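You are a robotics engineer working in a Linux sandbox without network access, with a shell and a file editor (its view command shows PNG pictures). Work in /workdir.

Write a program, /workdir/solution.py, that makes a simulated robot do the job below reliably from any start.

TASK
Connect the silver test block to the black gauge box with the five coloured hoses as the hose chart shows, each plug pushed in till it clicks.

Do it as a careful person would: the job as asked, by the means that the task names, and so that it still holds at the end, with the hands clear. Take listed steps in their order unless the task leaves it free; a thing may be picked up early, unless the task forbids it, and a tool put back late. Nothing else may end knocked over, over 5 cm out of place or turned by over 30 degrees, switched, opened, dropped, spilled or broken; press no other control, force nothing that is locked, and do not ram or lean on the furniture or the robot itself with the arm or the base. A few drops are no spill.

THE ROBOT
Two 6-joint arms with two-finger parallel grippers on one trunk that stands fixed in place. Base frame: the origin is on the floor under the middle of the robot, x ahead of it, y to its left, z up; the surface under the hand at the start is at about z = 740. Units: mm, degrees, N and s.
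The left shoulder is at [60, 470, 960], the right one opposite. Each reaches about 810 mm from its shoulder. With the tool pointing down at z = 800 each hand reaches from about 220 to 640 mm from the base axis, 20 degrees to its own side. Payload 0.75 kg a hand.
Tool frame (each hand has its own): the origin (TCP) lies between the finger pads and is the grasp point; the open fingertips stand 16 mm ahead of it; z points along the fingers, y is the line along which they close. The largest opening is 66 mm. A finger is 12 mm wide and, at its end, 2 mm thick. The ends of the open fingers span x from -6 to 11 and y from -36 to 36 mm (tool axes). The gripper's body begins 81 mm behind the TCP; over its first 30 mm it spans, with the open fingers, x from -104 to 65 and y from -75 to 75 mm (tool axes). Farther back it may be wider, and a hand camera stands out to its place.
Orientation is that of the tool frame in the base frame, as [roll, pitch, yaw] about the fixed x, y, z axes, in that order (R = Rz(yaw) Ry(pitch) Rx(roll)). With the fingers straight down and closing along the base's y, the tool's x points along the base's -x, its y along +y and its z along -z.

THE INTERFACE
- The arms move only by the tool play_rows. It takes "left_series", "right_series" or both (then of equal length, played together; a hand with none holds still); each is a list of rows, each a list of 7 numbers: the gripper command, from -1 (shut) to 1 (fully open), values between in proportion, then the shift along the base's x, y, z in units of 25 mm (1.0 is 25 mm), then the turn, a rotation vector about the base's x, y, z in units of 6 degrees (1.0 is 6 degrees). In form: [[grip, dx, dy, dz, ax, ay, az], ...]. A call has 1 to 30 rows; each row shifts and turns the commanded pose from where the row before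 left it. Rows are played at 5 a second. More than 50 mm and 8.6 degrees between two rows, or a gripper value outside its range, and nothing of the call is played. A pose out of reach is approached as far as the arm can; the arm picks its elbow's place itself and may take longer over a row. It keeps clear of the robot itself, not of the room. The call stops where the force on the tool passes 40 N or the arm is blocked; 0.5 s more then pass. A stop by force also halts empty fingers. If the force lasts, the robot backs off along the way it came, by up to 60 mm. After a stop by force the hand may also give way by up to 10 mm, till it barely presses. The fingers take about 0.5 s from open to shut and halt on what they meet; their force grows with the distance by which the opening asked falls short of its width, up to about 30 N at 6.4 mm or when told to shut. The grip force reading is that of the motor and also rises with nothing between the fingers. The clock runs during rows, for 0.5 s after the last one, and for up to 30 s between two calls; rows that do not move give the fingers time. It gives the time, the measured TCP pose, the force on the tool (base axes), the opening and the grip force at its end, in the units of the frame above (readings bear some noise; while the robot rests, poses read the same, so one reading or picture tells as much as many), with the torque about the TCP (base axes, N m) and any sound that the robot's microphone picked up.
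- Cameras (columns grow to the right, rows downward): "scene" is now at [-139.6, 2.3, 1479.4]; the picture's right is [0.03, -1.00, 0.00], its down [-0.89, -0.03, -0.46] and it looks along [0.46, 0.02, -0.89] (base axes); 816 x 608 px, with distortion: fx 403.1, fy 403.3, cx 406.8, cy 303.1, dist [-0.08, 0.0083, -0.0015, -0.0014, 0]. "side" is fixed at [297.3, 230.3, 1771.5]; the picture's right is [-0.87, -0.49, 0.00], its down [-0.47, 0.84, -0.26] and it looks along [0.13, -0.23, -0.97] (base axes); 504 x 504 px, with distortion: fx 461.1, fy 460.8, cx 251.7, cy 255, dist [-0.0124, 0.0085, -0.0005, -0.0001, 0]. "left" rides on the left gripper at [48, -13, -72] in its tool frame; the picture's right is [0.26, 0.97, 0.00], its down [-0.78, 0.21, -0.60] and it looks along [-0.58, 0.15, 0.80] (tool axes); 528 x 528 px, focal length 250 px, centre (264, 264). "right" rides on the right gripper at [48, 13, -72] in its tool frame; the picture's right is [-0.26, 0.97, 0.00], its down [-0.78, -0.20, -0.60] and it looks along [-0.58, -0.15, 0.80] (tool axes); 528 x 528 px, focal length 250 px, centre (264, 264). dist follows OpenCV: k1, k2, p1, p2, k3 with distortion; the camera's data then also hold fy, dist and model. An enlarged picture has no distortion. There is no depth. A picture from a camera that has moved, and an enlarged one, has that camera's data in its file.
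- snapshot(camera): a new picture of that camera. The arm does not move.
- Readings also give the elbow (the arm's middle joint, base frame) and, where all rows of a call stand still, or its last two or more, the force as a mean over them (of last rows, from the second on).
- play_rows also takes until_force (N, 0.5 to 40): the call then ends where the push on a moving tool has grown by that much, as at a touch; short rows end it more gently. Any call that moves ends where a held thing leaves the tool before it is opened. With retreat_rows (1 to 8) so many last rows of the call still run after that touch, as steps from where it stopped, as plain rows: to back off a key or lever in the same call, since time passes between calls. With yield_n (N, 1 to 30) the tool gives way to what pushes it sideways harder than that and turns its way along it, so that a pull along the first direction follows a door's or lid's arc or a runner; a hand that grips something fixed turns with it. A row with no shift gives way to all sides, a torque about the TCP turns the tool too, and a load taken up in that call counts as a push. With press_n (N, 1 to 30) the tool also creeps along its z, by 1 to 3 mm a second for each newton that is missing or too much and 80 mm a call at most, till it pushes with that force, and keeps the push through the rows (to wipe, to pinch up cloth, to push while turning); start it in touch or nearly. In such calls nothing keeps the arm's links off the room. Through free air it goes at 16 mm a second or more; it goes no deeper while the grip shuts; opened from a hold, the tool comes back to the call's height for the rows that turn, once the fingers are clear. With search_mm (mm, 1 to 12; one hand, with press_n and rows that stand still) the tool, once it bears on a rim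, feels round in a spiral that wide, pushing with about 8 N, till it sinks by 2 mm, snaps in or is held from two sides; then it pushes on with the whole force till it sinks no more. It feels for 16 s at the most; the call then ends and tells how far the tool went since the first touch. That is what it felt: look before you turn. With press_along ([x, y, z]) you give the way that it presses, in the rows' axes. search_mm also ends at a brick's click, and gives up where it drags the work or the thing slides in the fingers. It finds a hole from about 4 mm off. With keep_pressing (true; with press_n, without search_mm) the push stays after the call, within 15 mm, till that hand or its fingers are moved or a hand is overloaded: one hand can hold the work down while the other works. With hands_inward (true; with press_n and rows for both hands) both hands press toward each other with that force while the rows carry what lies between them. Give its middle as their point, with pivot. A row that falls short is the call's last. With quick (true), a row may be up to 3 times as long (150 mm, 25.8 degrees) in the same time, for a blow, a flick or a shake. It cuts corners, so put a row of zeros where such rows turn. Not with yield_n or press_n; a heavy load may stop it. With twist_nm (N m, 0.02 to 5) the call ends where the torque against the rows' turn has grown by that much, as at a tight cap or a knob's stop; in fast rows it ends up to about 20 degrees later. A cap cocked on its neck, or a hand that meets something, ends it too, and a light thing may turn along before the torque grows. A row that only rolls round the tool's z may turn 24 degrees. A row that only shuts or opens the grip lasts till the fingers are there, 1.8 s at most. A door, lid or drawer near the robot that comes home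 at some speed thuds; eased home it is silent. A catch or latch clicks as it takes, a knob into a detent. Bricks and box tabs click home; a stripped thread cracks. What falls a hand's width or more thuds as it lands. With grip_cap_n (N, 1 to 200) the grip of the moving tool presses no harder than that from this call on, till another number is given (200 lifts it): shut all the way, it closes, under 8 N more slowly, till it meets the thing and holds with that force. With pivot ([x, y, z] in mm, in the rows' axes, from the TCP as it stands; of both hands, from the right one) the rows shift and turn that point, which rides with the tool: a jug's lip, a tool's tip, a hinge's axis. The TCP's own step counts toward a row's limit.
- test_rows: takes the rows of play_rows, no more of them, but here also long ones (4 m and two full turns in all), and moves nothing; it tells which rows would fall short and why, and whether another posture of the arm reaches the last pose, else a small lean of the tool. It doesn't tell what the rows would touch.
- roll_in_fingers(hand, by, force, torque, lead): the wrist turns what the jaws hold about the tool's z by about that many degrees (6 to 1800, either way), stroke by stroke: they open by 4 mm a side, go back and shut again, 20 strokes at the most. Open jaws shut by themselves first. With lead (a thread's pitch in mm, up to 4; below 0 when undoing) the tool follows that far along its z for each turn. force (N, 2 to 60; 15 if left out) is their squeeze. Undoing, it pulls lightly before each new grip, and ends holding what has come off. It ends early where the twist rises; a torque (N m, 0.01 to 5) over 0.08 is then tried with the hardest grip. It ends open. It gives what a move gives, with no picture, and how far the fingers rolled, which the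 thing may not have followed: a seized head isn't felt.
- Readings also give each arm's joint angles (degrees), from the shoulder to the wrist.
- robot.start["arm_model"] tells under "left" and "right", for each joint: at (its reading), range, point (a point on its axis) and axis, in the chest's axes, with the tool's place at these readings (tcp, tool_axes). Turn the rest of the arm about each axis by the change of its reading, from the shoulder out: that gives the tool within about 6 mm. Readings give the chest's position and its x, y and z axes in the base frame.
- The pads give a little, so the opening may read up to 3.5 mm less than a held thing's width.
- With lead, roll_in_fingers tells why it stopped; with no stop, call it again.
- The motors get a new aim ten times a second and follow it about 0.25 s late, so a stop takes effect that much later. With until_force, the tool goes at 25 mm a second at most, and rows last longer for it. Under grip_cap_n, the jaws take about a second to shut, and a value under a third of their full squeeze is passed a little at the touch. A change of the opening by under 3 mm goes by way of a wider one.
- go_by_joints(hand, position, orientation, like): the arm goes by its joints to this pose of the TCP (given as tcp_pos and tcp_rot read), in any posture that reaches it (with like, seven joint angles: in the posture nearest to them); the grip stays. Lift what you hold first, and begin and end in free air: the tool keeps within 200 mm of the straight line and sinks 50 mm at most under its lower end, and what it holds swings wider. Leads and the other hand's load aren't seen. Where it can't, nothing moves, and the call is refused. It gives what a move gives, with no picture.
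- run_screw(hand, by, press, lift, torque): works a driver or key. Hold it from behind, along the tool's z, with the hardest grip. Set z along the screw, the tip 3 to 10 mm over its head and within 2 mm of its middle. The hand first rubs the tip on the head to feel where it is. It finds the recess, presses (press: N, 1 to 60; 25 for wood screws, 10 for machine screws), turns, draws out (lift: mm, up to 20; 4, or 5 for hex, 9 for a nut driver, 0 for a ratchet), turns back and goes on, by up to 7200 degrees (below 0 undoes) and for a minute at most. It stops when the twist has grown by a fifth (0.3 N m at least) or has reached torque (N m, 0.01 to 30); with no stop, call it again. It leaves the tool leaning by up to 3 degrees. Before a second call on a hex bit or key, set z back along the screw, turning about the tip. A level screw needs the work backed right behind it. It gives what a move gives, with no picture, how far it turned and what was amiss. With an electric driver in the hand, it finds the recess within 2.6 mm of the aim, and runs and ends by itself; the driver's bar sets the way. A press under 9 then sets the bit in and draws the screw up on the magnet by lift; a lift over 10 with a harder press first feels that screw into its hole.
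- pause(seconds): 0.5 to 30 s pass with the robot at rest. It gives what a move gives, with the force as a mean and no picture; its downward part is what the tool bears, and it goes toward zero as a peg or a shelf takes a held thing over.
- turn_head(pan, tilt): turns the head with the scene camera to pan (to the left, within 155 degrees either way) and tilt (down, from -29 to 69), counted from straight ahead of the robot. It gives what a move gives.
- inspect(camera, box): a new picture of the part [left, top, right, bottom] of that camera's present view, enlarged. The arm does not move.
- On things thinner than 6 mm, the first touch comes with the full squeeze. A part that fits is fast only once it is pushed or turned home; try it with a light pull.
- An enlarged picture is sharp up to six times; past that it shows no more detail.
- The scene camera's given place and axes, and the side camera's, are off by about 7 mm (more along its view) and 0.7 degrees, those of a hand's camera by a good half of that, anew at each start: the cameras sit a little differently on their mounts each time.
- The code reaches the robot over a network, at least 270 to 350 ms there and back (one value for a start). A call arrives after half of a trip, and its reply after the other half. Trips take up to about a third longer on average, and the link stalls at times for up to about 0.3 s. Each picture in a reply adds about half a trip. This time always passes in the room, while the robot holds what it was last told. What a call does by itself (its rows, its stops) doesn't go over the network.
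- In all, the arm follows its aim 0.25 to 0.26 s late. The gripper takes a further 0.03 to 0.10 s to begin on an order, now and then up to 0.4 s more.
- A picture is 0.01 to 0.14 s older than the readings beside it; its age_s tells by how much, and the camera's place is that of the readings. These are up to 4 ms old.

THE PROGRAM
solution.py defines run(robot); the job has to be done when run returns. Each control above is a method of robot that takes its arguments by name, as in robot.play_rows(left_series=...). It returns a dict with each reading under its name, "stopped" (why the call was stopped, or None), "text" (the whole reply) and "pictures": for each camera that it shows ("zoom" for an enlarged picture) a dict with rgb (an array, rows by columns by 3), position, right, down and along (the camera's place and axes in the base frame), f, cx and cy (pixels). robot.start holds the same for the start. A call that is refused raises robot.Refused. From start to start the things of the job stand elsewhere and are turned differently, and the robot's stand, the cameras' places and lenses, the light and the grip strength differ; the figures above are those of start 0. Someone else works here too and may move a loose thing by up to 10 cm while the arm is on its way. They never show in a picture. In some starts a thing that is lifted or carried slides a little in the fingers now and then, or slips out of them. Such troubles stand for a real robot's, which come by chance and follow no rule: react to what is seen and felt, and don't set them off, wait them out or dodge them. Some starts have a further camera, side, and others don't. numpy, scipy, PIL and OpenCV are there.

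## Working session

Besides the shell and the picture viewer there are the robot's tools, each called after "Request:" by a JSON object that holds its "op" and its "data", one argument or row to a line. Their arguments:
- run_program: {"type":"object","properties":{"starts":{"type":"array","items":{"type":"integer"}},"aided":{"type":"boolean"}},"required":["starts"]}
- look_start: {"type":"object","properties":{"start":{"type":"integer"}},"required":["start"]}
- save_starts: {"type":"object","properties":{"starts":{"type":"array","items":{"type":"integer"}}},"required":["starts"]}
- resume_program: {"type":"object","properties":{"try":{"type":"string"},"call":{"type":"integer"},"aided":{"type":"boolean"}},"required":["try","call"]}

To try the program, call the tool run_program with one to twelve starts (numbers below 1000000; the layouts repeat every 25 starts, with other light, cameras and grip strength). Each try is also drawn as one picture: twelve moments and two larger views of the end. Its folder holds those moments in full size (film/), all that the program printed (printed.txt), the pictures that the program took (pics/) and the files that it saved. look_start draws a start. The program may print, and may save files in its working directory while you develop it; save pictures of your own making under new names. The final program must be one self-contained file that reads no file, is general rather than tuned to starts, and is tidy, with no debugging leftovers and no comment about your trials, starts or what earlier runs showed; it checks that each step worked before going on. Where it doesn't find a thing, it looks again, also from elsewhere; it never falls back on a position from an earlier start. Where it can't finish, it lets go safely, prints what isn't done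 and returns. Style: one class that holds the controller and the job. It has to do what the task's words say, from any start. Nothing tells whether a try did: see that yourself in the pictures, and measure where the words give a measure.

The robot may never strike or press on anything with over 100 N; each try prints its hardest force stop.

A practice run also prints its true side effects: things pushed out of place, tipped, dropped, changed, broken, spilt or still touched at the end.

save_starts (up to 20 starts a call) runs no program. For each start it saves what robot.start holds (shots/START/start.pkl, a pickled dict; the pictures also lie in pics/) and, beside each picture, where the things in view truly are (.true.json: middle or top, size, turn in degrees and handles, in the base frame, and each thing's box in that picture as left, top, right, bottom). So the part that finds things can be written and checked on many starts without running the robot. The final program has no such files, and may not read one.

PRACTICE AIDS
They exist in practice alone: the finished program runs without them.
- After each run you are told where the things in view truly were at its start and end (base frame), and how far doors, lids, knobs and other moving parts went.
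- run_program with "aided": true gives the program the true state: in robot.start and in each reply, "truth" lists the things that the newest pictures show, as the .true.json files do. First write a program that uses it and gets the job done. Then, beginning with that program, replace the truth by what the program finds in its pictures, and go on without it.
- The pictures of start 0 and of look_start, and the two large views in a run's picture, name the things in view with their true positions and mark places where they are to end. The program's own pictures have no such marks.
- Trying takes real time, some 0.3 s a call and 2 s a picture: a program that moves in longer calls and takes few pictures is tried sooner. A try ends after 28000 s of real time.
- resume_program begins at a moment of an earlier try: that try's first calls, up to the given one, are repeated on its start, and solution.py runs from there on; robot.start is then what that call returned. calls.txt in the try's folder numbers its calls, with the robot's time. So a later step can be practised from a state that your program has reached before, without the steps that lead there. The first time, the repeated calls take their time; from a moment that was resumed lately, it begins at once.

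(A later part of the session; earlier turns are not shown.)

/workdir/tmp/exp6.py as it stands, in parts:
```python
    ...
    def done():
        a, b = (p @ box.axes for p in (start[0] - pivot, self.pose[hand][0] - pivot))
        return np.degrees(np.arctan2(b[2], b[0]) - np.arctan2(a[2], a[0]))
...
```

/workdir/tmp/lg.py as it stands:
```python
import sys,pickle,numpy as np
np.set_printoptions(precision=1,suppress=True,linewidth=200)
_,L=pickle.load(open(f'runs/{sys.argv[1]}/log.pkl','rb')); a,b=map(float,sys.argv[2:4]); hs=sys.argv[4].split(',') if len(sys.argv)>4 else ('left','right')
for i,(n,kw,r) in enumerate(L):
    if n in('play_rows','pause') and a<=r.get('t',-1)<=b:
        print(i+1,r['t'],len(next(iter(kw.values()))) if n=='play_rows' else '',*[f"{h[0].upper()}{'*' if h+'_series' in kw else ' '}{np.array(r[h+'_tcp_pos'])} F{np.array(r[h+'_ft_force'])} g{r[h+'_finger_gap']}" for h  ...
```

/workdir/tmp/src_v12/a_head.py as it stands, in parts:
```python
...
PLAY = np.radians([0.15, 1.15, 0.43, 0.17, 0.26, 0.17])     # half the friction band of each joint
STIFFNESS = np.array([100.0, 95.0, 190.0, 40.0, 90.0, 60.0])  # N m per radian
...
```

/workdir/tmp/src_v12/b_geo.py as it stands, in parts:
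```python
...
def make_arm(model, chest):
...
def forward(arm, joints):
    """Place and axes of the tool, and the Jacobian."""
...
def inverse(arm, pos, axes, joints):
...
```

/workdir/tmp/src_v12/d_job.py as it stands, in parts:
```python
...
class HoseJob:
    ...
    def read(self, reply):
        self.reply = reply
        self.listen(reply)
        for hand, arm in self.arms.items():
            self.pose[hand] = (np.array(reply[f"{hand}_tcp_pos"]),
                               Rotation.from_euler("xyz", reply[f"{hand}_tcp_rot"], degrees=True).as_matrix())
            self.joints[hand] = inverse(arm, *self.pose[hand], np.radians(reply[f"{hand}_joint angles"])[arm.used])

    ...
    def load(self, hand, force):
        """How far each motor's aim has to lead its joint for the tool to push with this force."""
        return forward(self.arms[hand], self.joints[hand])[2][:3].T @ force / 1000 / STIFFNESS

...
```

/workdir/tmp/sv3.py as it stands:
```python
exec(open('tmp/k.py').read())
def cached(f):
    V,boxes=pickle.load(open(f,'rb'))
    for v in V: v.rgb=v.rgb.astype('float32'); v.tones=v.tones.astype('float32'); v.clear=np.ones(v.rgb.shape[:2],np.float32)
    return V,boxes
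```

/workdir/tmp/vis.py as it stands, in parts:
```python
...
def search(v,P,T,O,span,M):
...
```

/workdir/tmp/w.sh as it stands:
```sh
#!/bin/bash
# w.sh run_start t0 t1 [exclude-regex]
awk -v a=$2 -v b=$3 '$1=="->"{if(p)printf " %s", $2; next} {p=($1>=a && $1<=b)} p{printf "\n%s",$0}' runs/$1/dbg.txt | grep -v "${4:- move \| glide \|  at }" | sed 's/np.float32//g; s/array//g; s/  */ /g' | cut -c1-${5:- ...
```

```bash
cd /workdir && cat > tmp/f2.py <<'E'
import pickle,numpy as np,re
exec(open('src/a_head.py').read()); exec(open('src/b_geo.py').read())
np.set_printoptions(precision=1,suppress=True,linewidth=200)
import sys
for run in sys.argv[1:]:
    print('==',run)
    ts=[float(l.split()[0]) for l in open(f'runs/{run}/dbg.txt') if ' swing ' in l][:11]
    am,L=pickle.load(open(f'runs/{run}/log.pkl','rb'))
    arm=make_arm(am['right'],np.array([0,0,960.]))
    last=None
    for n,kw,r in L:
        if n=='play_rows' and any(abs(r['t']-t)<0.06 for t in ts) and 'right_series' in kw:
            pos=np.array(r['right_tcp_pos']); ax=Rotation.from_euler('xyz',r['right_tcp_rot'],degrees=True).as_matrix()
            q=inverse(arm,pos,ax,np.radians(r['right_joint angles'])[arm.used])
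            J=forward(arm,q)[2]; J[:3]/=1000
            w=np.r_[r['right_ft_force'],r['right_moment']]
            if last is not None:
                fr=-np.linalg.solve(J.T,PLAY*STIFFNESS*np.sign(q-last))
                K=np.linalg.inv(J@np.diag(1/STIFFNESS)@J.T)
                print(r['t'],pos-p0,'F',w[:3],'|F| %.0f'%np.linalg.norm(w[:3]),'M',w[3:],'fric',fr[:3],'true',(w-fr)[:3],(w-fr)[3:])
            else: p0=pos
            last=q
    print('K',K[:3,:3]/1000, 'free-rot', np.linalg.inv((J@np.diag(1/STIFFNESS)@J.T)[:3,:3])/1000)
E
python3 tmp/f2.py 048_start144 046_start119 041_start94 046_start108 041_start54 | cut -c1-190
```

```text
== 048_start144
124.9 [ 1.9  0.3 -0.1] F [-28.  -12.8  16.2] |F| 35 M [-0.1 -0.2  0. ] fric [-14.4  -7.1   1.5] true [-13.6  -5.7  14.7] [-1.6  2.6  1.1]
126.4 [3.3 0.1 0.1] F [-29.8 -11.8  15.2] |F| 35 M [-0.1 -0.   0.2] fric [-14.7  -7.2   1.5] true [-15.1  -4.6  13.7] [-1.6  2.9  1.3]
127.9 [5.4 0.1 0.6] F [-32.3 -12.3  13.4] |F| 37 M [0.  0.2 0.3] fric [-14.8  -6.9   1.7] true [-17.5  -5.4  11.7] [-1.1  3.2  1.6]
129.4 [ 6.9 -0.1  0.8] F [-33.6 -10.5  10.4] |F| 37 M [0.1 0.2 0.2] fric [-15.3  -7.3   1.4] true [-18.3  -3.2   9. ] [-1.4  3.3  1.5]
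131.0 [8.8 0.5 0.8] F [ 2.1 -0.4  6.8] |F| 7 M [-0.3 -0.6 -0.1] fric [-15.4  -6.5   1.9] true [17.5  6.1  4.9] [-1.4  2.4  1.6]
132.5 [3.3 0.8 0.8] F [-1.5  6.9 -1.6] |F| 7 M [-0.1  0.6  0.9] fric [14.5  7.1 -1.5] true [-16.   -0.2  -0.1] [ 1.3 -2.3 -0.3]
134.0 [3.  1.1 0.7] F [ 1.7  7.  -4.4] |F| 8 M [0.  0.8 0.8] fric [14.2  7.  -1.6] true [-12.5  -0.   -2.8] [ 1.5 -2.  -0.2]
135.4 [2.7 1.1 0.8] F [ 4.   8.1 -4.3] |F| 10 M [0.2 0.9 0.8] fric [14.1  7.  -1.6] true [-10.1   1.1  -2.7] [ 1.6 -1.9 -0.2]
215.5 [ 3.5  2.9 -1.7] F [-10.5  -5.6   8.6] |F| 15 M [-0.2 -0.1 -0.1] fric [-13.3  -5.    3.1] true [ 2.8 -0.6  5.5] [-0.3  2.2  1.7]
216.9 [ 5.5  3.4 -1.8] F [-29.1 -11.8  18.1] |F| 36 M [-0.  -0.1 -0.2] fric [-14.8  -6.4   1.9] true [-14.3  -5.4  16.2] [-1.2  2.8  1.4]
K [[7.3 3.3 0.5]
 [3.3 2.3 0.3]
 [0.5 0.3 0.9]] free-rot [[ 1.3  0.8 -0.6]
 [ 0.8  0.9 -0.4]
 [-0.6 -0.4  0.5]]
== 046_start119
115.3 [ 1.8  0.2 -0.4] F [-25.8 -10.9  15.6] |F| 32 M [-0.2 -0.3 -0.3] fric [-14.2  -7.    1.6] true [-11.6  -3.9  14. ] [-1.7  2.5  0.8]
116.7 [3.4 0.  0.1] F [-30.2 -11.2  13.1] |F| 35 M [-0.  -0.1 -0.1] fric [-14.6  -7.1   1.5] true [-15.6  -4.1  11.6] [-1.5  2.8  1. ]
118.2 [ 5.1 -0.1  0.3] F [-30.9 -10.6  12.2] |F| 35 M [-0.1  0.   0.2] fric [-14.5  -6.8   1.7] true [-16.4  -3.8  10.5] [-1.2  3.   1.4]
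119.6 [7.  0.  0.6] F [-32.9  -9.8   9.9] |F| 36 M [0.2 0.2 0.1] fric [-15.1  -7.2   1.4] true [-17.8  -2.6   8.5] [-1.3  3.2  1.4]
121.0 [10.9 -0.4  0.8] F [-33.1  -8.7   6.6] |F| 35 M [0.2 0.2 0.5] fric [-15.6  -7.4   1.4] true [-17.5  -1.3   5.2] [-1.3  3.3  1.8]
122.4 [14.9 -0.5  0.9] F [-32.9  -7.    6.3] |F| 34 M [0.2 0.2 0.5] fric [-16.6  -7.6   1.3] true [-16.3   0.6   5. ] [-1.3  3.6  1.9]
123.8 [20.8 -0.4  1.5] F [-34.5  -6.4   6.1] |F| 36 M [0.4 0.4 0.5] fric [-18.1  -8.1   1.1] true [-16.4   1.7   5. ] [-1.3  4.   2.1]
132.0 [22.2 -0.3  2.3] F [ 6.8 12.4 -3.5] |F| 15 M [-0.   0.3  0.8] fric [-14.8  -6.5   3.2] true [21.6 18.9 -6.7] [-0.5  2.5  2.2]
133.4 [20.7 -0.7  1.7] F [ 2.1 10.4 -2.8] |F| 11 M [-0.  -0.1  0.2] fric [17.4  8.8 -1.2] true [-15.3   1.6  -1.6] [ 1.7 -3.5 -1.4]
K [[10.7  4.8  0.8]
 [ 4.8  2.9  0.4]
 [ 0.8  0.4  0.7]] free-rot [[ 1.3  0.7 -0.5]
 [ 0.7  0.8 -0.3]
 [-0.5 -0.3  0.4]]
== 041_start94
73.2 [ 2.5 -0.4 -0.3] F [-26.8 -11.4  15.3] |F| 33 M [-0.1 -0.2  0. ] fric [-14.4  -6.9   1.6] true [-12.4  -4.5  13.7] [-1.6  2.6  1.2]
74.6 [ 5.  -0.3  0.2] F [-27.4 -11.1  14.6] |F| 33 M [-0.1 -0.2  0.1] fric [-14.8  -7.1   1.5] true [-12.6  -4.   13.1] [-1.6  2.7  1.3]
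76.2 [ 8.1 -0.5  0.3] F [-29.1 -10.   11.9] |F| 33 M [-0.1 -0.   0.3] fric [-15.1  -6.9   1.7] true [-14.   -3.1  10.2] [-1.1  3.   1.6]
77.6 [11.6 -0.6  0.6] F [-29.7  -9.1   9.8] |F| 33 M [0.1 0.1 0.2] fric [-16.1  -7.4   1.4] true [-13.6  -1.7   8.4] [-1.4  3.3  1.6]
79.2 [15.2 -0.6  0.8] F [-31.2  -8.5   9.4] |F| 34 M [0.2 0.2 0.3] fric [-17.   -7.6   1.3] true [-14.2  -0.9   8.1] [-1.3  3.6  1.8]
80.7 [19.1 -0.4  1.1] F [-32.4  -8.7   8.8] |F| 35 M [0.2 0.4 0.4] fric [-18.3  -8.1   1.1] true [-14.1  -0.6   7.7] [-1.5  4.   2.2]
82.2 [22.6 -0.4  1.2] F [-30.5  -6.5   4.6] |F| 32 M [0.1 0.2 0.3] fric [-19.5  -8.4   1.2] true [-11.    1.9   3.4] [-1.3  4.   2.2]
90.6 [18.8 -0.3  2. ] F [ 5.2 10.6 -0.7] |F| 12 M [-0.   0.4  0.5] fric [18.4  8.  -1.1] true [-13.2   2.6   0.4] [ 1.6 -3.2 -1.3]
92.1 [14.1 -0.7  2. ] F [ 5.1 11.  -0.2] |F| 12 M [-0.   0.4  0.5] fric [16.9  7.5 -1.3] true [-11.8   3.5   1.1] [ 1.5 -3.  -1.1]
K [[9.5 4.3 0.7]
 [4.3 2.7 0.4]
 [0.7 0.4 0.7]] free-rot [[ 1.3  0.7 -0.5]
 [ 0.7  0.8 -0.4]
 [-0.5 -0.4  0.4]]
== 046_start108
72.3 [-4.3 -0.9  0.5] F [21.8 13.8 -1.4] |F| 26 M [ 0.2 -0.4  0. ] fric [18.6 12.  -0.7] true [ 3.2  1.8 -0.7] [ 2.7 -4.  -1.3]
73.7 [-7.8 -1.2  2.1] F [23.  12.4 -3.5] |F| 26 M [ 0.2 -0.3  0.1] fric [17. 11. -1.] true [ 6.   1.4 -2.5] [ 2.2 -3.7 -1.1]
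75.1 [-11.4  -1.6   4. ] F [30.4 17.1 -3.2] |F| 35 M [-0.  -0.2  0.1] fric [15.8 10.4 -1.1] true [14.6  6.7 -2.1] [ 1.9 -3.4 -0.9]
76.5 [-15.3  -2.1   6. ] F [30.1 16.9 -2.6] |F| 35 M [-0.1 -0.3 -0. ] fric [14.8  9.9 -1.2] true [15.3  7.  -1.4] [ 1.7 -3.2 -0.9]
78.0 [-20.2  -2.4   8.3] F [29.9 14.3 -2.8] |F| 33 M [ 0.1 -0.3  0.1] fric [13.8  9.5 -1.3] true [16.1  4.8 -1.5] [ 1.8 -3.1 -0.7]
79.4 [-26.3  -3.1  10.5] F [28.6 13.2 -0.5] |F| 32 M [ 0.1 -0.3  0.1] fric [12.9  9.1 -1.4] true [15.7  4.1  0.9] [ 1.7 -2.8 -0.5]
80.8 [-34.5  -3.9  13.2] F [25.8 11.1 -0.4] |F| 28 M [ 0.  -0.3  0. ] fric [11.9  8.8 -1.6] true [13.9  2.3  1.2] [ 1.5 -2.6 -0.4]
82.2 [-43.6  -4.8  15.3] F [22.3  9.4  2.7] |F| 24 M [-0.1 -0.3  0.1] fric [11.3  6.7 -2.7] true [11.   2.7  5.4] [ 0.3 -2.4 -1.2]
90.5 [-41.6  -4.1  13.5] F [12.8  2.1 14.2] |F| 19 M [-0.2  0.1  0.1] fric [2.7 1.9 5.3] true [10.1  0.2  8.9] [ 0.8 -1.1  0.1]
K [[4.2 2.1 0. ]
 [2.1 5.8 1.5]
 [0.  1.5 1.4]] free-rot [[ 1.4  1.  -0.6]
 [ 1.   1.2 -0.5]
 [-0.6 -0.5  0.5]]
== 041_start54
77.3 [-2.7  0.6  1.2] F [23.7 14.7 -2.1] |F| 28 M [ 0.3 -0.6 -0. ] fric [17.6 12.1 -1.7] true [ 6.1  2.6 -0.4] [ 2.2 -3.8 -1.3]
78.8 [-6.5  0.7  2.9] F [28.9 16.5 -3.2] |F| 33 M [-0.   0.1  0.5] fric [16.7 11.7 -1.7] true [12.2  4.8 -1.5] [ 1.8 -3.  -0.7]
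80.3 [-10.9   1.1   5.4] F [28.5 14.1 -4. ] |F| 32 M [-0.1 -0.   0.3] fric [15.5 11.1 -1.8] true [13.   3.  -2.2] [ 1.6 -2.8 -0.7]
81.8 [-16.6   2.    8.8] F [26.6 13.6 -2.6] |F| 30 M [-0.1 -0.3  0.1] fric [14.3 10.7 -1.9] true [12.3  2.9 -0.7] [ 1.5 -2.8 -0.7]
83.3 [-23.8   3.   12. ] F [26.6 11.7 -2.6] |F| 29 M [ 0.  -0.2  0.2] fric [13.2 10.3 -2. ] true [13.4  1.4 -0.6] [ 1.6 -2.5 -0.4]
84.8 [-33.1   4.6  15.7] F [25.5 12.  -1.1] |F| 28 M [-0.3 -0.4  0.2] fric [11.9 10.  -2.2] true [13.6  2.   1.1] [ 1.2 -2.3 -0.1]
93.2 [-32.3   5.1  14.5] F [ 9.2 -0.4 15.3] |F| 18 M [0.  1.  0.8] fric [12.1  7.4 -3.3] true [-2.9 -7.8 18.6] [ 0.1 -0.9 -0.8]
94.6 [-29.9   4.5  13.8] F [-1.  -6.5 10.9] |F| 13 M [0.3 0.5 0.5] fric [-12.2  -7.6   3.2] true [11.2  1.1  7.7] [0.  2.4 2. ]
96.1 [-26.9   3.8  12.6] F [-0.9 -5.3 11.1] |F| 12 M [0.2 0.5 0.5] fric [-12.4  -7.7   3.2] true [11.5  2.4  7.9] [-0.1  2.5  2. ]
K [[5.3 3.9 0.2]
 [3.9 7.3 1.7]
 [0.2 1.7 1.4]] free-rot [[ 1.6  1.3 -0.7]
 [ 1.3  1.5 -0.6]
 [-0.7 -0.6  0.5]]
```

```bash
cd /workdir && grep -h "order\|====" runs/048_start128/dbg.txt | cut -c1-200; python3 tmp/sv.py 2 800 048_start128:15,120,220,330,430,560; cat tmp/sv6.py
```

```text
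 21.3 order ('yellow', 'red', 'white', 'green', 'blue') [np.float64(0.1), np.float64(0.3), np.float64(-0.5), np.float64(10.2), np.float64(0.2), np.float64(0.1), np.float64(0.4), np.float64(0.1), np.fl
 21.3 ==== connect yellow
129.2 order ('red', 'white', 'green', 'blue') [np.float64(0.8), np.float64(0.2), np.float64(1.0), np.float64(0.1), np.float64(1.5), np.float64(1.3)]
129.2 ==== connect red
238.2 order ('white', 'green', 'blue') [np.float64(0.7), np.float64(2.0), np.float64(1.9)]
238.2 ==== connect white
340.5 order ('green', 'blue') [np.float64(2.5)]
340.5 ==== connect green
446.0 order ('blue',) []
446.0 ==== connect blue
exec(open('tmp/sv3.py').read())
exec(open('src/d_job.py').read())
LOG=[]
def note(*a): LOG.append(a)
st=pickle.load(open('shots/0/start.pkl','rb'))
def job_of(f):
    V,b=cached(f); j=HoseJob.__new__(HoseJob); j.boxes=b; j.bench=map_bench(V,b); T=top_view(V,SOCKET_Z)
    j.arms={h:make_arm(st['arm_model'][h],np.array(st['chest position'])) for h in HANDS}
    j.offset={h:np.zeros(3) for h in HANDS}; j.setbacks=dict.fromkeys(COLOURS,0); j.held={}
    j.latched={(c,h) for c in COLOURS for h in HANDS if j.in_socket(T,c,h)}
    return j,V
if __name__=='__main__':
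  for f in sorted(glob.glob('tmp/sc/'+sys.argv[1]))[int(sys.argv[2])::int(sys.argv[3])]:
    j,V=job_of(f); H={c:j.find_hose(c) for c in COLOURS if j.open_ends(c)}; H={c:h for c,h in H.items() if h}
    if not H: continue
    j.next_hose(H); line=f[11:-4]
    for c,h in H.items():
        line+=f' | {c[0]}{length_of(h.course):.0f}'+''.join('<'+u[0] for u in h.under if u in H)+''.join(f' {e[0].upper()}'+('?' if e not in h.plugs else ''.join('<'+u[0] for u in h.plugs[e].near)+("" if j.graspable(e,h.plugs[e],j.latched) else "#")) for e in j.open_ends(c) if e not in h.plugs or h.plugs[e].near or not j.graspable(e,h.plugs[e],j.latched))
    print(line,' => ',''.join(c[0] for c in LOG[-1][1]),'%.1f'%sum(LOG[-1][2]),flush=True)
```

View /workdir/tmp/a.png

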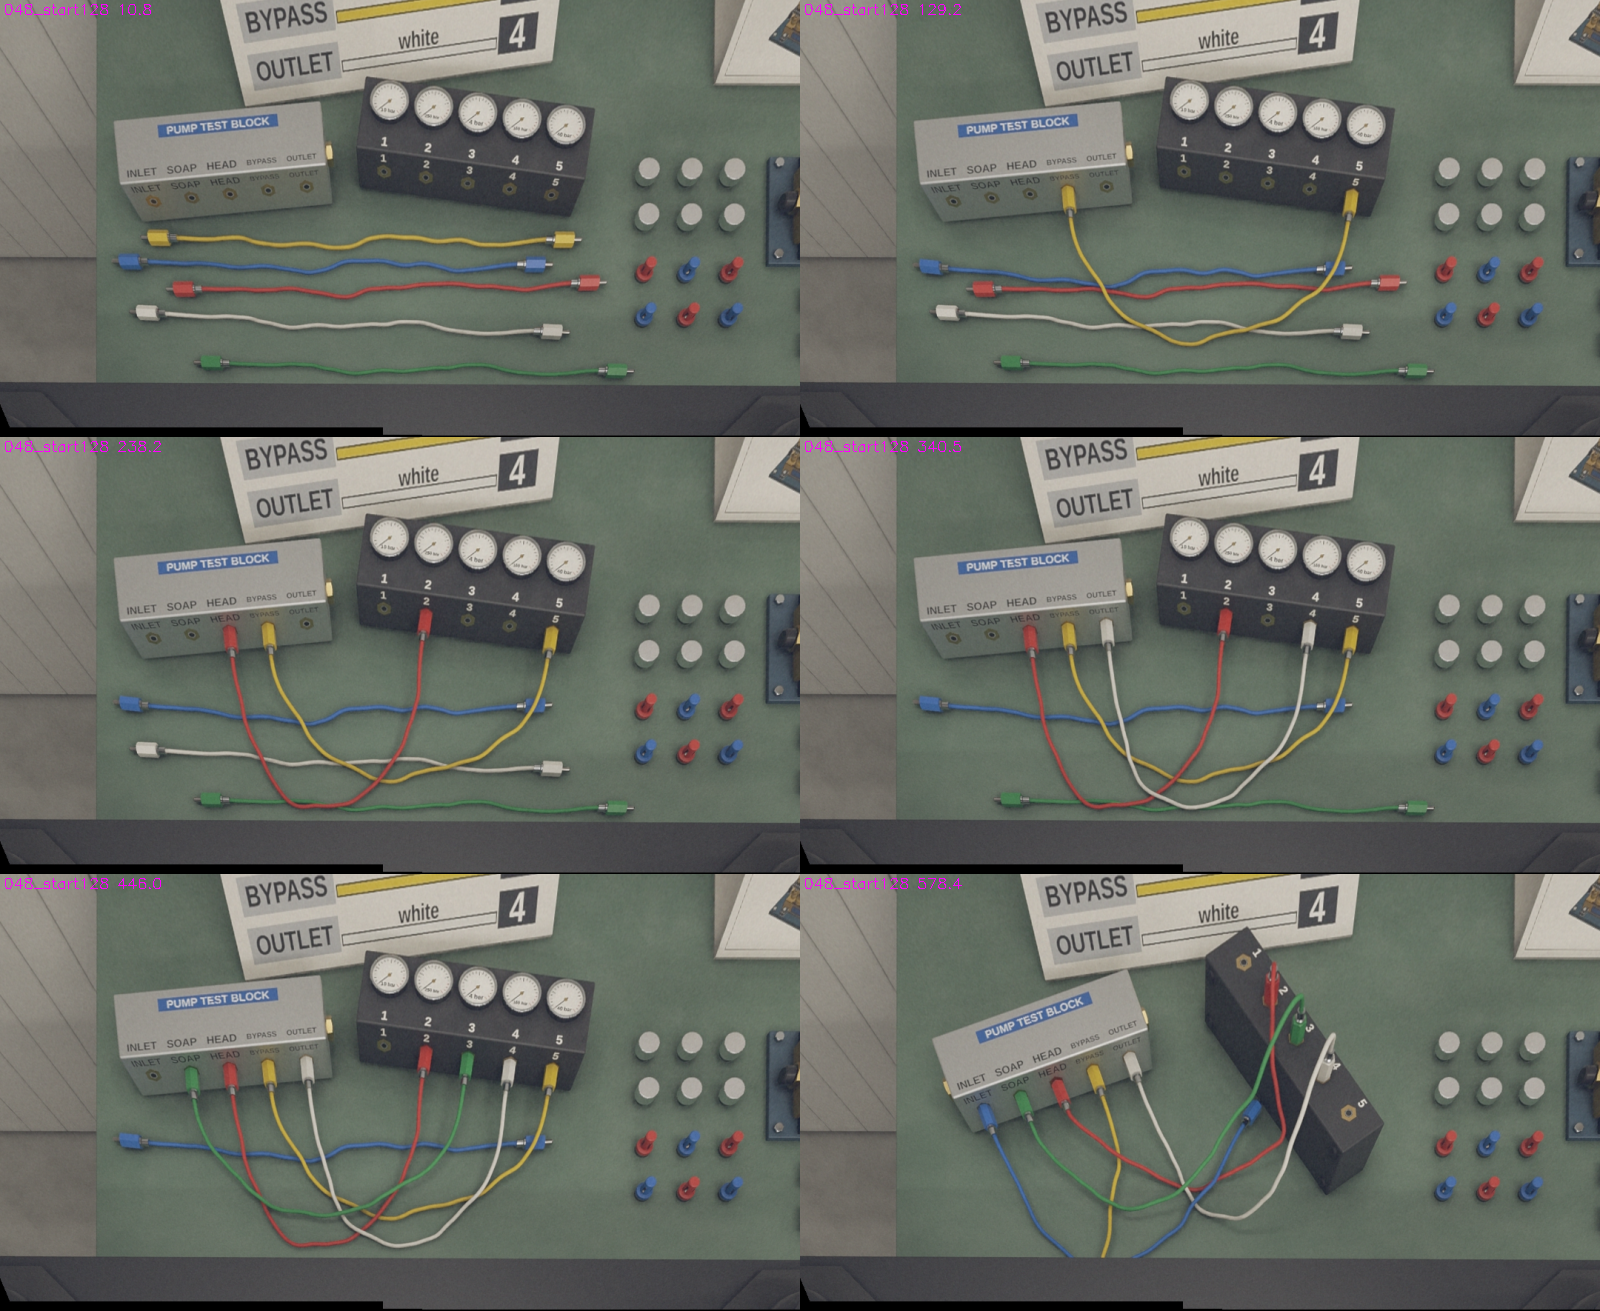

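```bash
cd /workdir && tmp/w.sh 048_start128 445 500 'mount' 170 | head -70; cat tmp/o.py
```

```text
446.0 move left [300 470 980] err [ 0.4 -2.7 5.4] [-0.07 -0.78 0.1 ]
446.0 move right [ 300 -470 980] err [ 1.8 3.6 16. ] [ 0.35 -1.2 -0.29]
446.0 box left [464.5 220.25] 5.40 1.17 1.77
446.0 box right [478. -88.5] -8.40 1.13 1.28
446.0 hose blue 588 ['green', 'red', 'yellow', 'white'] [('left', ([389., 363.]), 90.0, (1.36), []), ('right', ([ 386., -186.]), -95.0, (1.09), ['yellow'])]
446.0 order ('blue',) []
446.0 ==== connect blue
446.0 grasp left [ 0. 0.37 -0.93] 28.00
446.0 grasp right [-0.04 -0.41 -0.91] 28.00
446.0 grasp left [ 0. 0.37 -0.93] 28.00
446.0 grasp right [-0.04 -0.41 -0.91] 28.00
455.6 move left [373.64 346.74 823.5 ] err [-3.34 2.56 -7.2 ] [ 1.31 1.01 -0.18]
455.6 move right [ 373.46 -162.83 823.5 ] err [-2.96 -3.67 -9.1 ] [-1.35 0.66 0.35]
455.6 spot left [(([7.36, 6.26]), 85.0, (1.29), (1.0))]
455.6 lying left [378.85 365.52 748.21] [-2.15 -2.48 -1.39] yaw 84.70 rel [12.08 -9.7 68.5 ] 21.28 q 0.65 o083
455.6 spot right [(([ 5.84, -3.23]), -80.0, (1.15), (0.56))]
455.6 lying right [ 378.28 -178.14 749.21] [ 0.28 2.86 -1.5 ] yaw -87.28 rel [19.55 10.41 62.14] 24.47 q 0.60 o084
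455.6 grasp right [ 0.02 -0.42 -0.91] 28.00
455.6 grasp right [ 0.02 -0.42 -0.91] 28.00
455.6 CROWDED right 0 {0: np.float64(227.0), 12: np.float64(409.0), 24: np.float64(434.0)}
455.6 grasp left [ 0.04 0.4 -0.91] 28.00
455.6 grasp right [ 0.02 -0.42 -0.91] 28.00
462.5 move left [377.7 353.1 778.77] err [ 0.2 -1.1 0.43] [-0.13 0.01 -0. ]
462.5 move right [ 377.67 -165.3 779.62] err [ 0.23 -0.7 -2.62] [ 0.03 0.37 -0.39]
462.5 lying left [377.01 363.68 747.86] [-1.84 -1.84 -0.35] yaw 84.49 rel [ 2.17 1.98 32.77] 22.91 q 0.72 o085
462.5 lying right [ 376.72 -177.12 748.81] [-1.56 1.02 -0.39] yaw -87.01 rel [ 3.14 -0.61 29.63] 24.27 q 0.62 o086
465.4 glide right [-0.92 0.27 -4.18] err [-0.73 -0.21 0.64] [ 1 1 1 0 -1 1]
467.0 glide right [ 1.37 -3.06 -7.91] err [0.35 0.99 3.41] [-1 1 1 -1 -1 1]
468.9 glide right [ 0.21 -3.85 -9.77] err [0.73 2.27 6.17] [-1 1 1 -1 -1 1]
471.5 grasp left [ 0.04 0.39 -0.92] 28.00
471.5 grasp right [ 0.02 -0.41 -0.91] 28.00
474.1 move left [376.69 360.33 758.38] err [0.81 0.57 1.22] [ 0. -0. 0.01]
474.1 move right [ 376.53 -173.49 761.25] err [ 3.17 -0.01 -0.85] [ 0.29 -0.26 0.14]
474.1 lying left [375.93 362.97 747.82] [-1.08 -0.71 -0.03] yaw 84.34 rel [ 2.91 1.47 11.47] 22.14 q 0.70 o087
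474.1 lying right [ 384.05 -176.42 749.01] [7.33 0.7 0.19] yaw -81.31 rel [ 3.24 4.6 11.7 ] 23.00 q 0.58 o088
474.1 grasp right [ 0.06 -0.42 -0.91] 28.00
477.4 move right [ 380.73 -171.35 761.4 ] err [-0.53 0.35 -0.7 ] [ 0.18 0.39 -0.36]
477.4 lying right [ 385.66 -174.92 749.05] [1.61 1.5 0.05] yaw -81.05 rel [ 1.99 5.43 12.24] 23.83 q 0.58 o089
477.4 grasp right [ 0.07 -0.42 -0.91] 28.00
480.0 move right [ 385.93 -170.17 761.45] err [-4.93 -0.93 -0.95] [-0.41 0.58 -0.14]
480.0 lying right [ 385.84 -175.08 748.91] [ 0.18 -0.17 -0.15] yaw -81.10 rel [ 2.1 4.93 12.15] 24.21 q 0.58 o090
490.6 move left [375.67 346.29 803.81] err [ 0.83 -0.79 1.59] [-0.23 -0.35 0.25]
490.6 move right [ 380.54 -156.77 805.76] err [ 3.56 -7.03 -13.96] [-0.79 0.51 -0.2 ]
490.6 held left [ 2.34 0.36 10.59] pitch 21.31 yaw -1.06 q 0.70 gap 16.00 o091
490.6 held right [-0.19 0.09 7.26] pitch 25.10 yaw 1.96 q 0.71 gap 14.60 o092
490.6 HEARD pop, thud call 365
# o.py cols size run:num ... -> tmp/a.png
import sys,cv2,numpy as np,glob
cols,size=int(sys.argv[1]),int(sys.argv[2]); ims=[]
for a in sys.argv[3:]:
    r,ns=a.split(':')
    for n in ns.split(','):
        im=cv2.imread(f'runs/{r}/o{int(n):03d}.jpg'); s=size/max(im.shape[:2]); im=cv2.resize(im,None,fx=s,fy=s,interpolation=cv2.INTER_AREA)
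        c=np.zeros((size,size,3),'uint8'); c[:im.shape[0],:im.shape[1]]=im[:size,:size]; cv2.putText(c,f'{r} {n}',(3,14),0,0.5,(255,0,255)); ims.append(c)
while len(ims)%cols: ims.append(np.zeros_like(ims[0]))
cv2.imwrite('tmp/a.png',np.vstack([np.hstack(ims[i:i+cols]) for i in range(0,len(ims),cols)]))
```

```bash
cd /workdir && python3 tmp/o.py 3 450 048_start128:84,86,88,89,90,92; python3 tmp/lg.py 048_start128 476 520 | cut -c1-190; cat tmp/st1.py
```

```text
355 477.4 4 L [377.2 361.5 759. ] F[ 2.6 -2.8  5.3] g28.0 R*[ 380.2 -171.   760.7] F[-3.3 -2.2 13.1] g29.1  
358 480.0 4 L [377.3 361.5 759. ] F[ 1.9 -1.9  6.2] g28.0 R*[ 381.  -171.1  760.5] F[-11.2  -8.   13.5] g29.1  
360 482.0 2 L*[377.3 361.5 759.1] F[ 1.3 -1.6  0. ] g28.0 R*[ 381.2 -171.1  760.5] F[-0.1  6.9  9.1] g29.4  
361 488.4 4 L*[377.3 361.2 759. ] F[ 2.7 -2.8 -0.2] g16.0 R*[ 382.8 -171.6  761. ] F[2.4 8.4 8. ] g16.2  
362 490.6 7 L*[376.5 345.5 805.4] F[-1.2  1.8 -7.5] g16.0 R*[ 384.1 -163.8  791.8] F[  2.   -2.8 -10.7] g14.6  
365 499.1 30 L*[314.  308.1 897.7] F[ 1.1 -1.8  3.9] g15.7 R*[332.9  41.  898.5] F[-1.4 -0.9  2.6] g14.0  pop, thud
366 500.9 5 L*[353.7 309.9 821.8] F[-5.2  4.1  3.9] g15.7 R*[394.   39.5 823.7] F[ -7.  -10.7   3.5] g14.0  
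367 503.3 8 L*[375.5 311.2 787.4] F[-7.3  5.5  2.6] g15.7 R [394.6  40.1 824.7] F[-4.8 -8.9  2.4] g14.0  
369 506.1 7 L*[392.  311.  787.8] F[-6.9  4.8  1.9] g15.7 R [395.   40.6 824.7] F[-4.9 -6.6  2. ] g14.0  
371 508.4 5 L*[401.9 313.3 787.1] F[-7.   4.7  3.8] g15.7 R [395.1  40.9 824.8] F[-4.  -6.4  1.1] g14.0  
372 509.6 2 L*[403.9 313.6 787.8] F[-6.3  3.4  2.5] g15.7 R [395.2  41.1 824.8] F[-4.1 -5.9  3.1] g14.0  
374 511.5 3 L*[406.3 314.6 787.7] F[-7.2  4.5  2. ] g15.7 R [395.3  41.1 824.7] F[-2.4 -5.   1.9] g14.0  
375 512.9 3 L*[410.3 315.2 786.2] F[-6.8  4.6  3.9] g15.7 R [395.4  41.2 824.6] F[-3.  -4.2  2.5] g14.0  
376 514.1 2 L*[412.1 313.9 787.4] F[-7.8  4.5  2.7] g15.7 R [395.4  41.3 824.6] F[-2.3 -3.7  2.6] g14.0  
377 515.3 2 L*[413.9 314.6 788.4] F[-7.3  5.   2.1] g15.7 R [395.5  41.4 824.5] F[-2.5 -4.4  3.3] g14.0  
378 516.5 2 L*[415.5 314.6 788.1] F[-9.1  4.7  2. ] g15.7 R [395.5  41.4 824.4] F[-1.8 -3.4  1.9] g14.0  
379 517.7 2 L*[416.8 314.6 788. ] F[-11.2   5.8   3.9] g15.7 R [395.5  41.5 824.3] F[-2.9 -2.8  2.5] g14.0  
380 518.9 2 L*[417.3 314.7 788.1] F[-10.8   3.8   3.3] g15.7 R [395.6  41.5 824.2] F[-1.8 -3.7  1.7] g14.0  
import glob,re,sys,collections
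rows=[]
for r in sorted(sum((glob.glob(f'runs/{x}_start*') for x in sys.argv[1:]),[])):
    L=open(r+'/dbg.txt',errors='ignore').read().split('\n'); hoses={}; cur=None; boxx=500; done=collections.Counter()
    for l in L:
        w=l.split()
        if len(w)<2: continue
        if w[1]=='box' and w[2]=='right': boxx=float(re.findall(r'[-\d.]+',l.split('right')[1])[0])
        if w[1]=='hose': hoses[w[2]]=l
        if '==== connect' in l:
            h=hoses[w[3]]; under=re.findall(r"'(\w+)'",h.split(']')[0]); xs=[float(x) for x in re.findall(r'array\(\[\s*([\d.]+)',h)]
            cur=dict(run=r[5:],t=w[0],c=w[3],loops=sum(done[u]==2 for u in under),d=round(boxx-sum(xs)/max(len(xs),1)),n=len(xs),ev=[]); rows.append(cur)
        elif cur is not None:
            if w[1] in('BADHOLD','EMPTY','MISSED','FETCH','CROWDED'): cur['ev'].append(w[1][:3]+(w[2][0] if w[1]!='MISSED' else ''))
            if w[1]=='held': cur['last']=l
            if w[1]=='BADHOLD': cur['ev'].append('(z%s p%s q%s)'%(re.findall(r'[-\d.]+',cur['last'].split('[')[1])[2],cur['last'].split('pitch ')[1].split()[0],cur['last'].split(' q ')[1].split()[0]))
            if w[1]=='HEARD' and w[2]!='snap': cur['ev'].append(w[2])
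            if w[1]=='RESULT' and 'click True' in l: done[w[2]]+=1; cur['ev'].append('+')
S=collections.defaultdict(list)
for x in rows:
    if x['n']==2 and not any(e[:3]=='FET' for e in x['ev']): S[x['loops'],min(x['d']//70,3)].append(x['ev'].count('+')==2)
for k in sorted(S): print(k,sum(S[k]),'/',len(S[k]),end=' | ')
print()
for x in rows:
    if x['ev'].count('+')<x['n'] and x['ev'] and x['ev'][0][:3]!='FET': print(x['run'],x['t'],x['c'],x['loops'],x['d'],' '.join(x['ev']))
```

View /workdir/tmp/a.png

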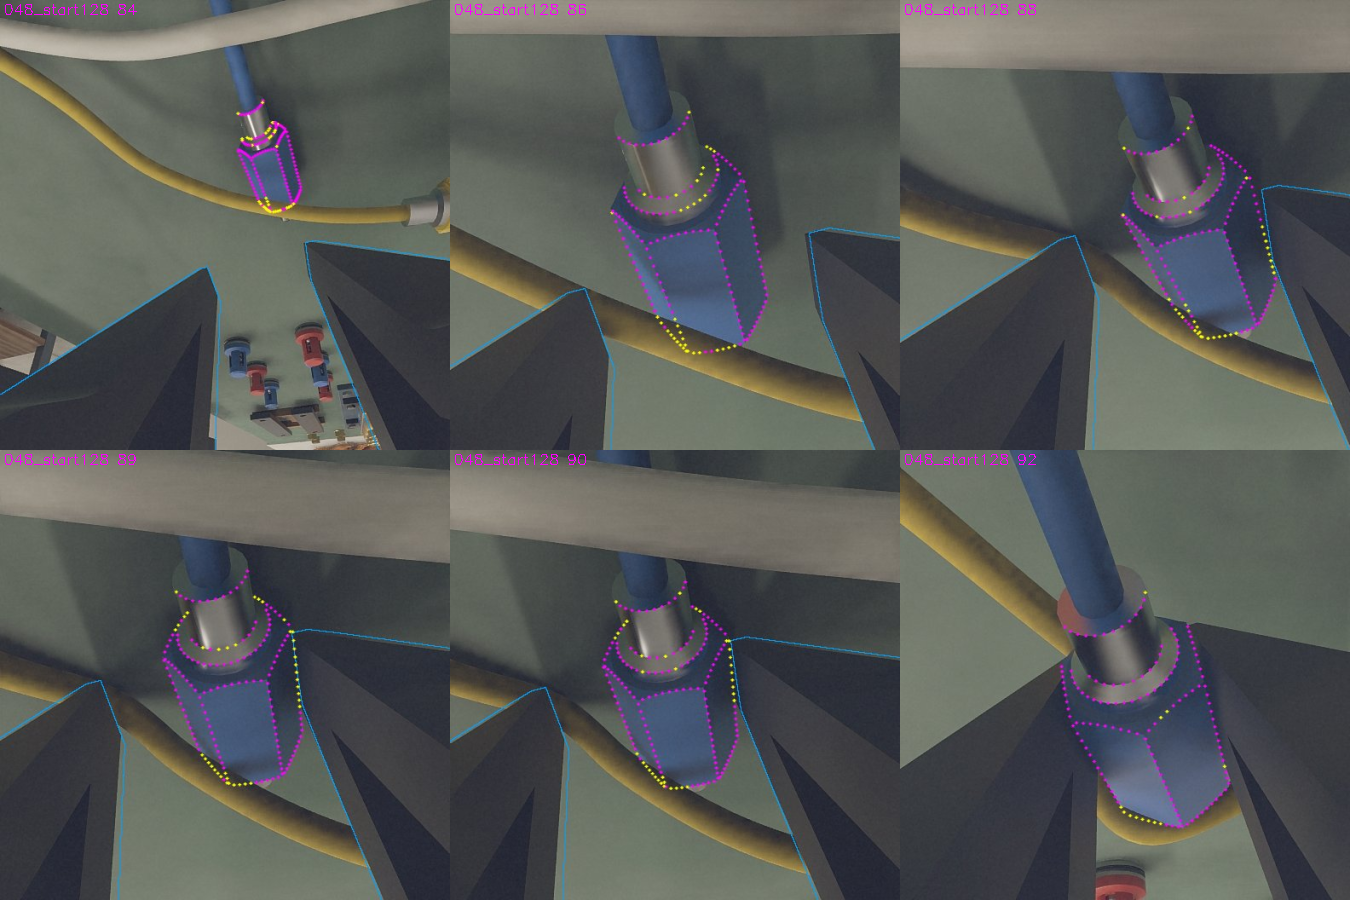

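```bash
cd /workdir && cat > tmp/st2.py <<'E'
import glob,re,sys,collections,numpy as np
rows=[]
num=lambda s:[float(x) for x in re.findall(r'-?\d+\.?\d*(?:e-?\d+)?',s)]
for r in sorted(sum((glob.glob(f'runs/{x}_start*') for x in sys.argv[1:]),[])):
    L=open(r+'/dbg.txt',errors='ignore').read().split('\n'); crowd={}; mv={}; hoses={}; done=collections.Counter(); col=None; lying=set(); cur={}
    for i,l in enumerate(L):
        w=l.split()
        if len(w)<3: continue
        if w[1]=='hose': hoses[w[2]]=l
        if '==== connect' in l: col=w[3]; crowd={}; cur={}
        if w[1]=='CROWDED': crowd[w[2]]=(w[3],num(l.split('{')[1].replace('float64',''))[1::2])
        if w[1]=='lying': lying.add(w[2])
        if w[1]=='move': mv[w[2]]=num(l.split('err')[1])[:3]
        if w[1]=='held' and w[2] in lying and col:
            lying.discard(w[2]); h=hoses.get(col,''); m=re.search(r"\('%s'.*?(\[[^\[\]]*\])\)(?:, \(|\]$)"%w[2],h)
            near=re.findall(r"'(\w+)'",m.group(1)) if m else []
            cur[w[2]]=dict(run=r[5:],t=w[0],c=col,hand=w[2],err=np.array(mv[w[2]]),z=num(l.split('[')[1])[2],gap=num(l.split('gap')[1])[0],crowd=crowd.get(w[2]),near=[n+'*'*(done[n]==2) for n in near],ok='',o=L[i+1].split()[-1]); rows.append(cur[w[2]])
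        if w[1]=='RESULT' and 'click True' in l:
            done[w[2]]+=1
            if w[3] in cur: cur[w[3]]['ok']+='+'
        if w[1]=='HEARD' and w[2]!='snap':
            for c in cur.values(): c['ok']+=w[2]
E=np.array([np.linalg.norm(x['err']) for x in rows]); print(len(rows),np.percentile(E,[50,75,90,95,99]))
for x in rows:
    if np.linalg.norm(x['err'])>8 or x['crowd'] and (x['crowd'][1][0]>150) or any('*' in n for n in x['near']): print(x['run'],x['t'],x['c'],x['hand'],x['err'].round(0),'z',x['z'],'gap',x['gap'],x['crowd'],x['near'],x['ok'],x['o'])
E
python3 tmp/st2.py 039 040 041 042 045 046 047 048
```

```text
825 [ 2.59239272  3.54430529  4.97064908  6.91499172 11.41344208]
039_start1 57.8 red left [ -3.   2. -11.] z 14.84 gap 13.8 ('0', [258.0, 324.0, 432.0]) [] thud o013
039_start10 499.7 blue right [-4. 10. -6.] z 10.79 gap 16.2 ('24', [312.0, 244.0, 24.0]) [] + o108
039_start14 360.9 yellow right [-8. 15. -6.] z 14.57 gap 16.0 ('24', [307.0, 392.0, 87.0]) [] + o074
039_start18 48.3 yellow left [-4.  0. -7.] z 10.78 gap 14.1 None [] + o012
039_start19 501.9 blue right [-1.  3. -6.] z 12.82 gap 16.0 ('24', [388.0, 170.0, 24.0]) [] + o094
039_start23 377.8 blue right [ 1.  6. -1.] z 9.74 gap 14.1 ('12', [175.0, 12.0, 24.0]) [] + o080
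039_start24 94.5 white right [ -1.  -1. -11.] z 12.44 gap 14.0 ('0', [469.0, 513.0, 472.0]) [] + o023
039_start24 310.3 yellow right [-0. -0. -7.] z 11.15 gap 16.0 ('0', [382.0, 437.0, 529.0]) [] + o066
039_start3 528.9 blue right [-1.  2. -9.] z 11.11 gap 14.0 None [] + o101
039_start4 59.1 yellow left [-8. -8. -9.] z 13.34 gap 14.0 ('24', [404.0, 405.0, 403.0]) []  o011
039_start4 518.2 white right [ 4.  1. -1.] z 12.69 gap 13.7 ('0', [265.0, 371.0, 491.0]) [] + o091
040_start10 688.1 blue left [ 7.  5. -0.] z 12.6 gap 16.1 None [] + o138
040_start10 688.1 blue right [-4.  2. -3.] z 13.7 gap 15.9 ('24', [585.0, 485.0, 265.0]) ['yellow*', 'white*']  o139
040_start46 162.9 blue right [ 1.  0. -1.] z 9.33 gap 14.1 ('0', [314.0, 391.0, 384.0]) ['yellow'] + o034
040_start46 565.6 yellow left [3. 1. 1.] z 13.37 gap 14.1 ('12', [294.0, 156.0, 347.0]) [] + o093
040_start47 262.8 blue left [ 3.  7. -4.] z 12.22 gap 16.0 None [] + o052
040_start57 251.8 blue right [ 1.  0. -3.] z 14.63 gap 15.9 ('24', [261.0, 249.0, 197.0]) [] + o040
040_start59 107.4 blue right [-1. -0. -3.] z 18.21 gap 15.8 ('0', [221.0, 248.0, 253.0]) []  o025
040_start59 107.4 blue left [ 4. -5.  5.] z 11.94 gap 16.0 None []  o026
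040_start59 437.4 white right [-1.  1.  3.] z 17.61 gap 15.8 ('0', [181.0, 401.0, 452.0]) ['red']  o081
040_start59 480.9 white right [ 2. -4. -8.] z 17.15 gap 15.8 None []  o088
040_start59 584.4 blue right [-0.  0. -4.] z 17.99 gap 15.8 ('0', [352.0, 438.0, 535.0]) []  o106
040_start59 815.0 white right [ 3. -2. -7.] z 15.69 gap 14.0 None [] + o142
040_start59 896.9 blue right [ -2.  -6. -17.] z 16.74 gap 15.8 None [] + o160
041_start46 178.5 blue right [ 1.  0. -5.] z 14.44 gap 14.1 ('24', [389.0, 437.0, 380.0]) ['yellow'] + o035
041_start53 513.5 yellow left [ 0. -1. -3.] z 11.4 gap 16.0 ('12', [280.0, 250.0, 409.0]) ['blue'] + o102
041_start53 628.1 blue right [-2.  1. -8.] z 11.61 gap 16.0 None ['yellow*'] + o125
041_start54 58.8 yellow left [-0.  1.  0.] z 12.56 gap 13.9 ('0', [408.0, 430.0, 432.0]) ['red']  o008
041_start54 522.2 white right [-0.  1. -1.] z 13.01 gap 13.9 ('0', [242.0, 359.0, 433.0]) [] + o088
041_start60 421.2 blue right [ 1. -4. -4.] z 11.34 gap 16.2 ('24', [324.0, 312.0, 30.0]) ['yellow*'] + o084
041_start62 286.3 red left [ 1. -2.  0.] z 12.75 gap 14.0 ('24', [181.0, 133.0, 114.0]) [] + o059
041_start67 497.0 green right [ -4.  -8. -13.] z 15.86 gap 14.2 None []  o104
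041_start67 497.0 green left [-5.  6. -7.] z 13.64 gap 15.1 None []  o105
041_start75 58.6 red left [-0. -1.  0.] z 13.88 gap 14.0 ('0', [308.0, 387.0, 421.0]) [] + o012
041_start94 538.9 blue right [-0.  1. -3.] z 12.54 gap 14.0 ('24', [321.0, 30.0, 24.0]) [] + o091
042_start38 386.7 blue right [-0.  0. -3.] z 13.6 gap 16.0 ('24', [318.0, 84.0, 24.0]) [] + o081
042_start51 58.0 red left [-2. -0. -3.] z 11.64 gap 13.8 ('0', [261.0, 320.0, 428.0]) [] thud+ o011
042_start68 405.2 red right [8. 0. 1.] z 11.85 gap 16.0 None []  o076
042_start72 465.2 blue left [ 1. 10. -4.] z 12.73 gap 15.9 None [] + o087
042_start72 585.1 white left [ 4. -7.  7.] z 11.38 gap 13.8 None [] + o109
042_start82 222.4 blue right [-1. -2. -2.] z 10.75 gap 15.8 ('12', [265.0, 189.0, 390.0]) ['red'] + o035
042_start82 661.1 green left [-5. -9. -4.] z 10.53 gap 14.0 None [] + o123
042_start86 209.1 white right [-1.  0. -2.] z 12.28 gap 13.8 ('0', [268.0, 413.0, 374.0]) ['blue']  o039
042_start86 371.5 red left [ 1. -2.  1.] z 12.9 gap 14.0 ('24', [163.0, 96.0, 27.0]) [] + o074
046_start102 183.9 red right [ 4.  7. -2.] z 9.14 gap 15.8 None []  o038
046_start104 58.0 yellow left [-1.  0. -4.] z 23.56 gap 13.9 ('0', [314.0, 324.0, 347.0]) ['red']  o008
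046_start104 113.2 yellow left [-3. -6. -5.] z 14.87 gap 14.0 ('24', [352.0, 335.0, 317.0]) ['red']  o015
046_start104 609.5 white right [-0.  2. -2.] z 13.25 gap 15.9 ('0', [188.0, 306.0, 420.0]) [] + o089
046_start104 828.6 blue right [-1. -3. -9.] z 14.88 gap 15.9 None [] + o134
046_start109 392.4 blue right [ 0.  1. -1.] z 12.75 gap 15.8 ('24', [460.0, 365.0, 92.0]) [] + o082
046_start110 424.8 blue right [ 2. -1. -1.] z 11.98 gap 15.9 ('24', [321.0, 292.0, 27.0]) ['yellow*'] + o090
046_start118 337.5 white right [2. 1. 2.] z 11.37 gap 15.9 ('12', [299.0, 246.0, 326.0]) ['green'] + o055
046_start118 679.7 green right [2. 1. 1.] z 13.61 gap 15.9 ('0', [132.0, 586.0, 719.0]) ['blue*'] + o123
046_start119 320.8 white left [ 7.  6. -2.] z 11.32 gap 13.9 None [] + o050
046_start119 720.6 yellow left [ -7.   4. -10.] z 20.18 gap 13.9 ('0', [124.0, 344.0, 465.0]) ['blue*']  o120
046_start119 799.6 yellow left [-2.  2. -1.] z 12.83 gap 13.9 ('0', [68.0, 374.0, 417.0]) ['red*']  o130
046_start124 402.1 yellow right [ 1. -0. -5.] z 11.32 gap 15.8 ('24', [294.0, 220.0, 190.0]) ['blue'] + o080
048_start125 59.3 red left [ 0.  0. -1.] z 10.36 gap 13.9 ('0', [215.0, 319.0, 414.0]) [] + o010
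048_start126 59.1 red left [ 0. -0. -6.] z 14.8 gap 13.9 ('0', [285.0, 397.0, 469.0]) [] + o009
048_start128 490.6 blue right [  4.  -7. -14.] z 7.26 gap 14.6 ('0', [227.0, 409.0, 434.0]) ['yellow*'] pop, o092
048_start131 558.8 green right [ -3.  -8. -12.] z 13.7 gap 13.9 None [] + o100
048_start131 558.8 green left [-6.  6. -6.] z 14.74 gap 15.2 None [] + o101
048_start132 564.1 white left [-6.  0. -6.] z 12.59 gap 15.8 None [] + o090
048_start132 680.8 green left [-6. -3. -6.] z 12.15 gap 15.7 None [] + o111
048_start137 181.9 red left [ 0. -2.  2.] z 12.74 gap 16.0 ('24', [215.0, 178.0, 154.0]) [] + o031
048_start138 57.7 red left [ 1. -2.  1.] z 11.86 gap 13.9 ('0', [157.0, 173.0, 164.0]) [] + o009
048_start138 384.5 blue right [ 1.  1. -2.] z 12.5 gap 15.8 ('24', [300.0, 39.0, 24.0]) [] + o071
048_start144 905.3 yellow left [ 1.  6. -7.] z 15.63 gap 15.7 None []  o126
048_start144 945.2 yellow left [-2. -2. -8.] z 12.65 gap 13.8 None [] pop o134
```

```bash
cd /workdir && python3 tmp/o.py 8 200 039_start1:13 039_start10:108 039_start14:74 039_start19:94 039_start23:80 039_start24:23,66 039_start4:11,91 040_start10:139 040_start46:34,93 040_start57:40 041_start46:35 041_start53:102,125 041_start54:8,88 041_start60:84 041_start62:59 041_start75:12 041_start94:91 042_start38:81 042_start51:11 042_start82:35 042_start86:39,74 046_start104:8,15,89 046_start109:82 046_start110:90 046_start118:55,123 046_start119:120,130 046_start124:80 048_start125:10 048_start126:9 048_start128:92 048_start137:31 048_start138:9,71 048_start131:100,101 041_start67:104,105 039_start3:101
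```

```text
(no output)
```

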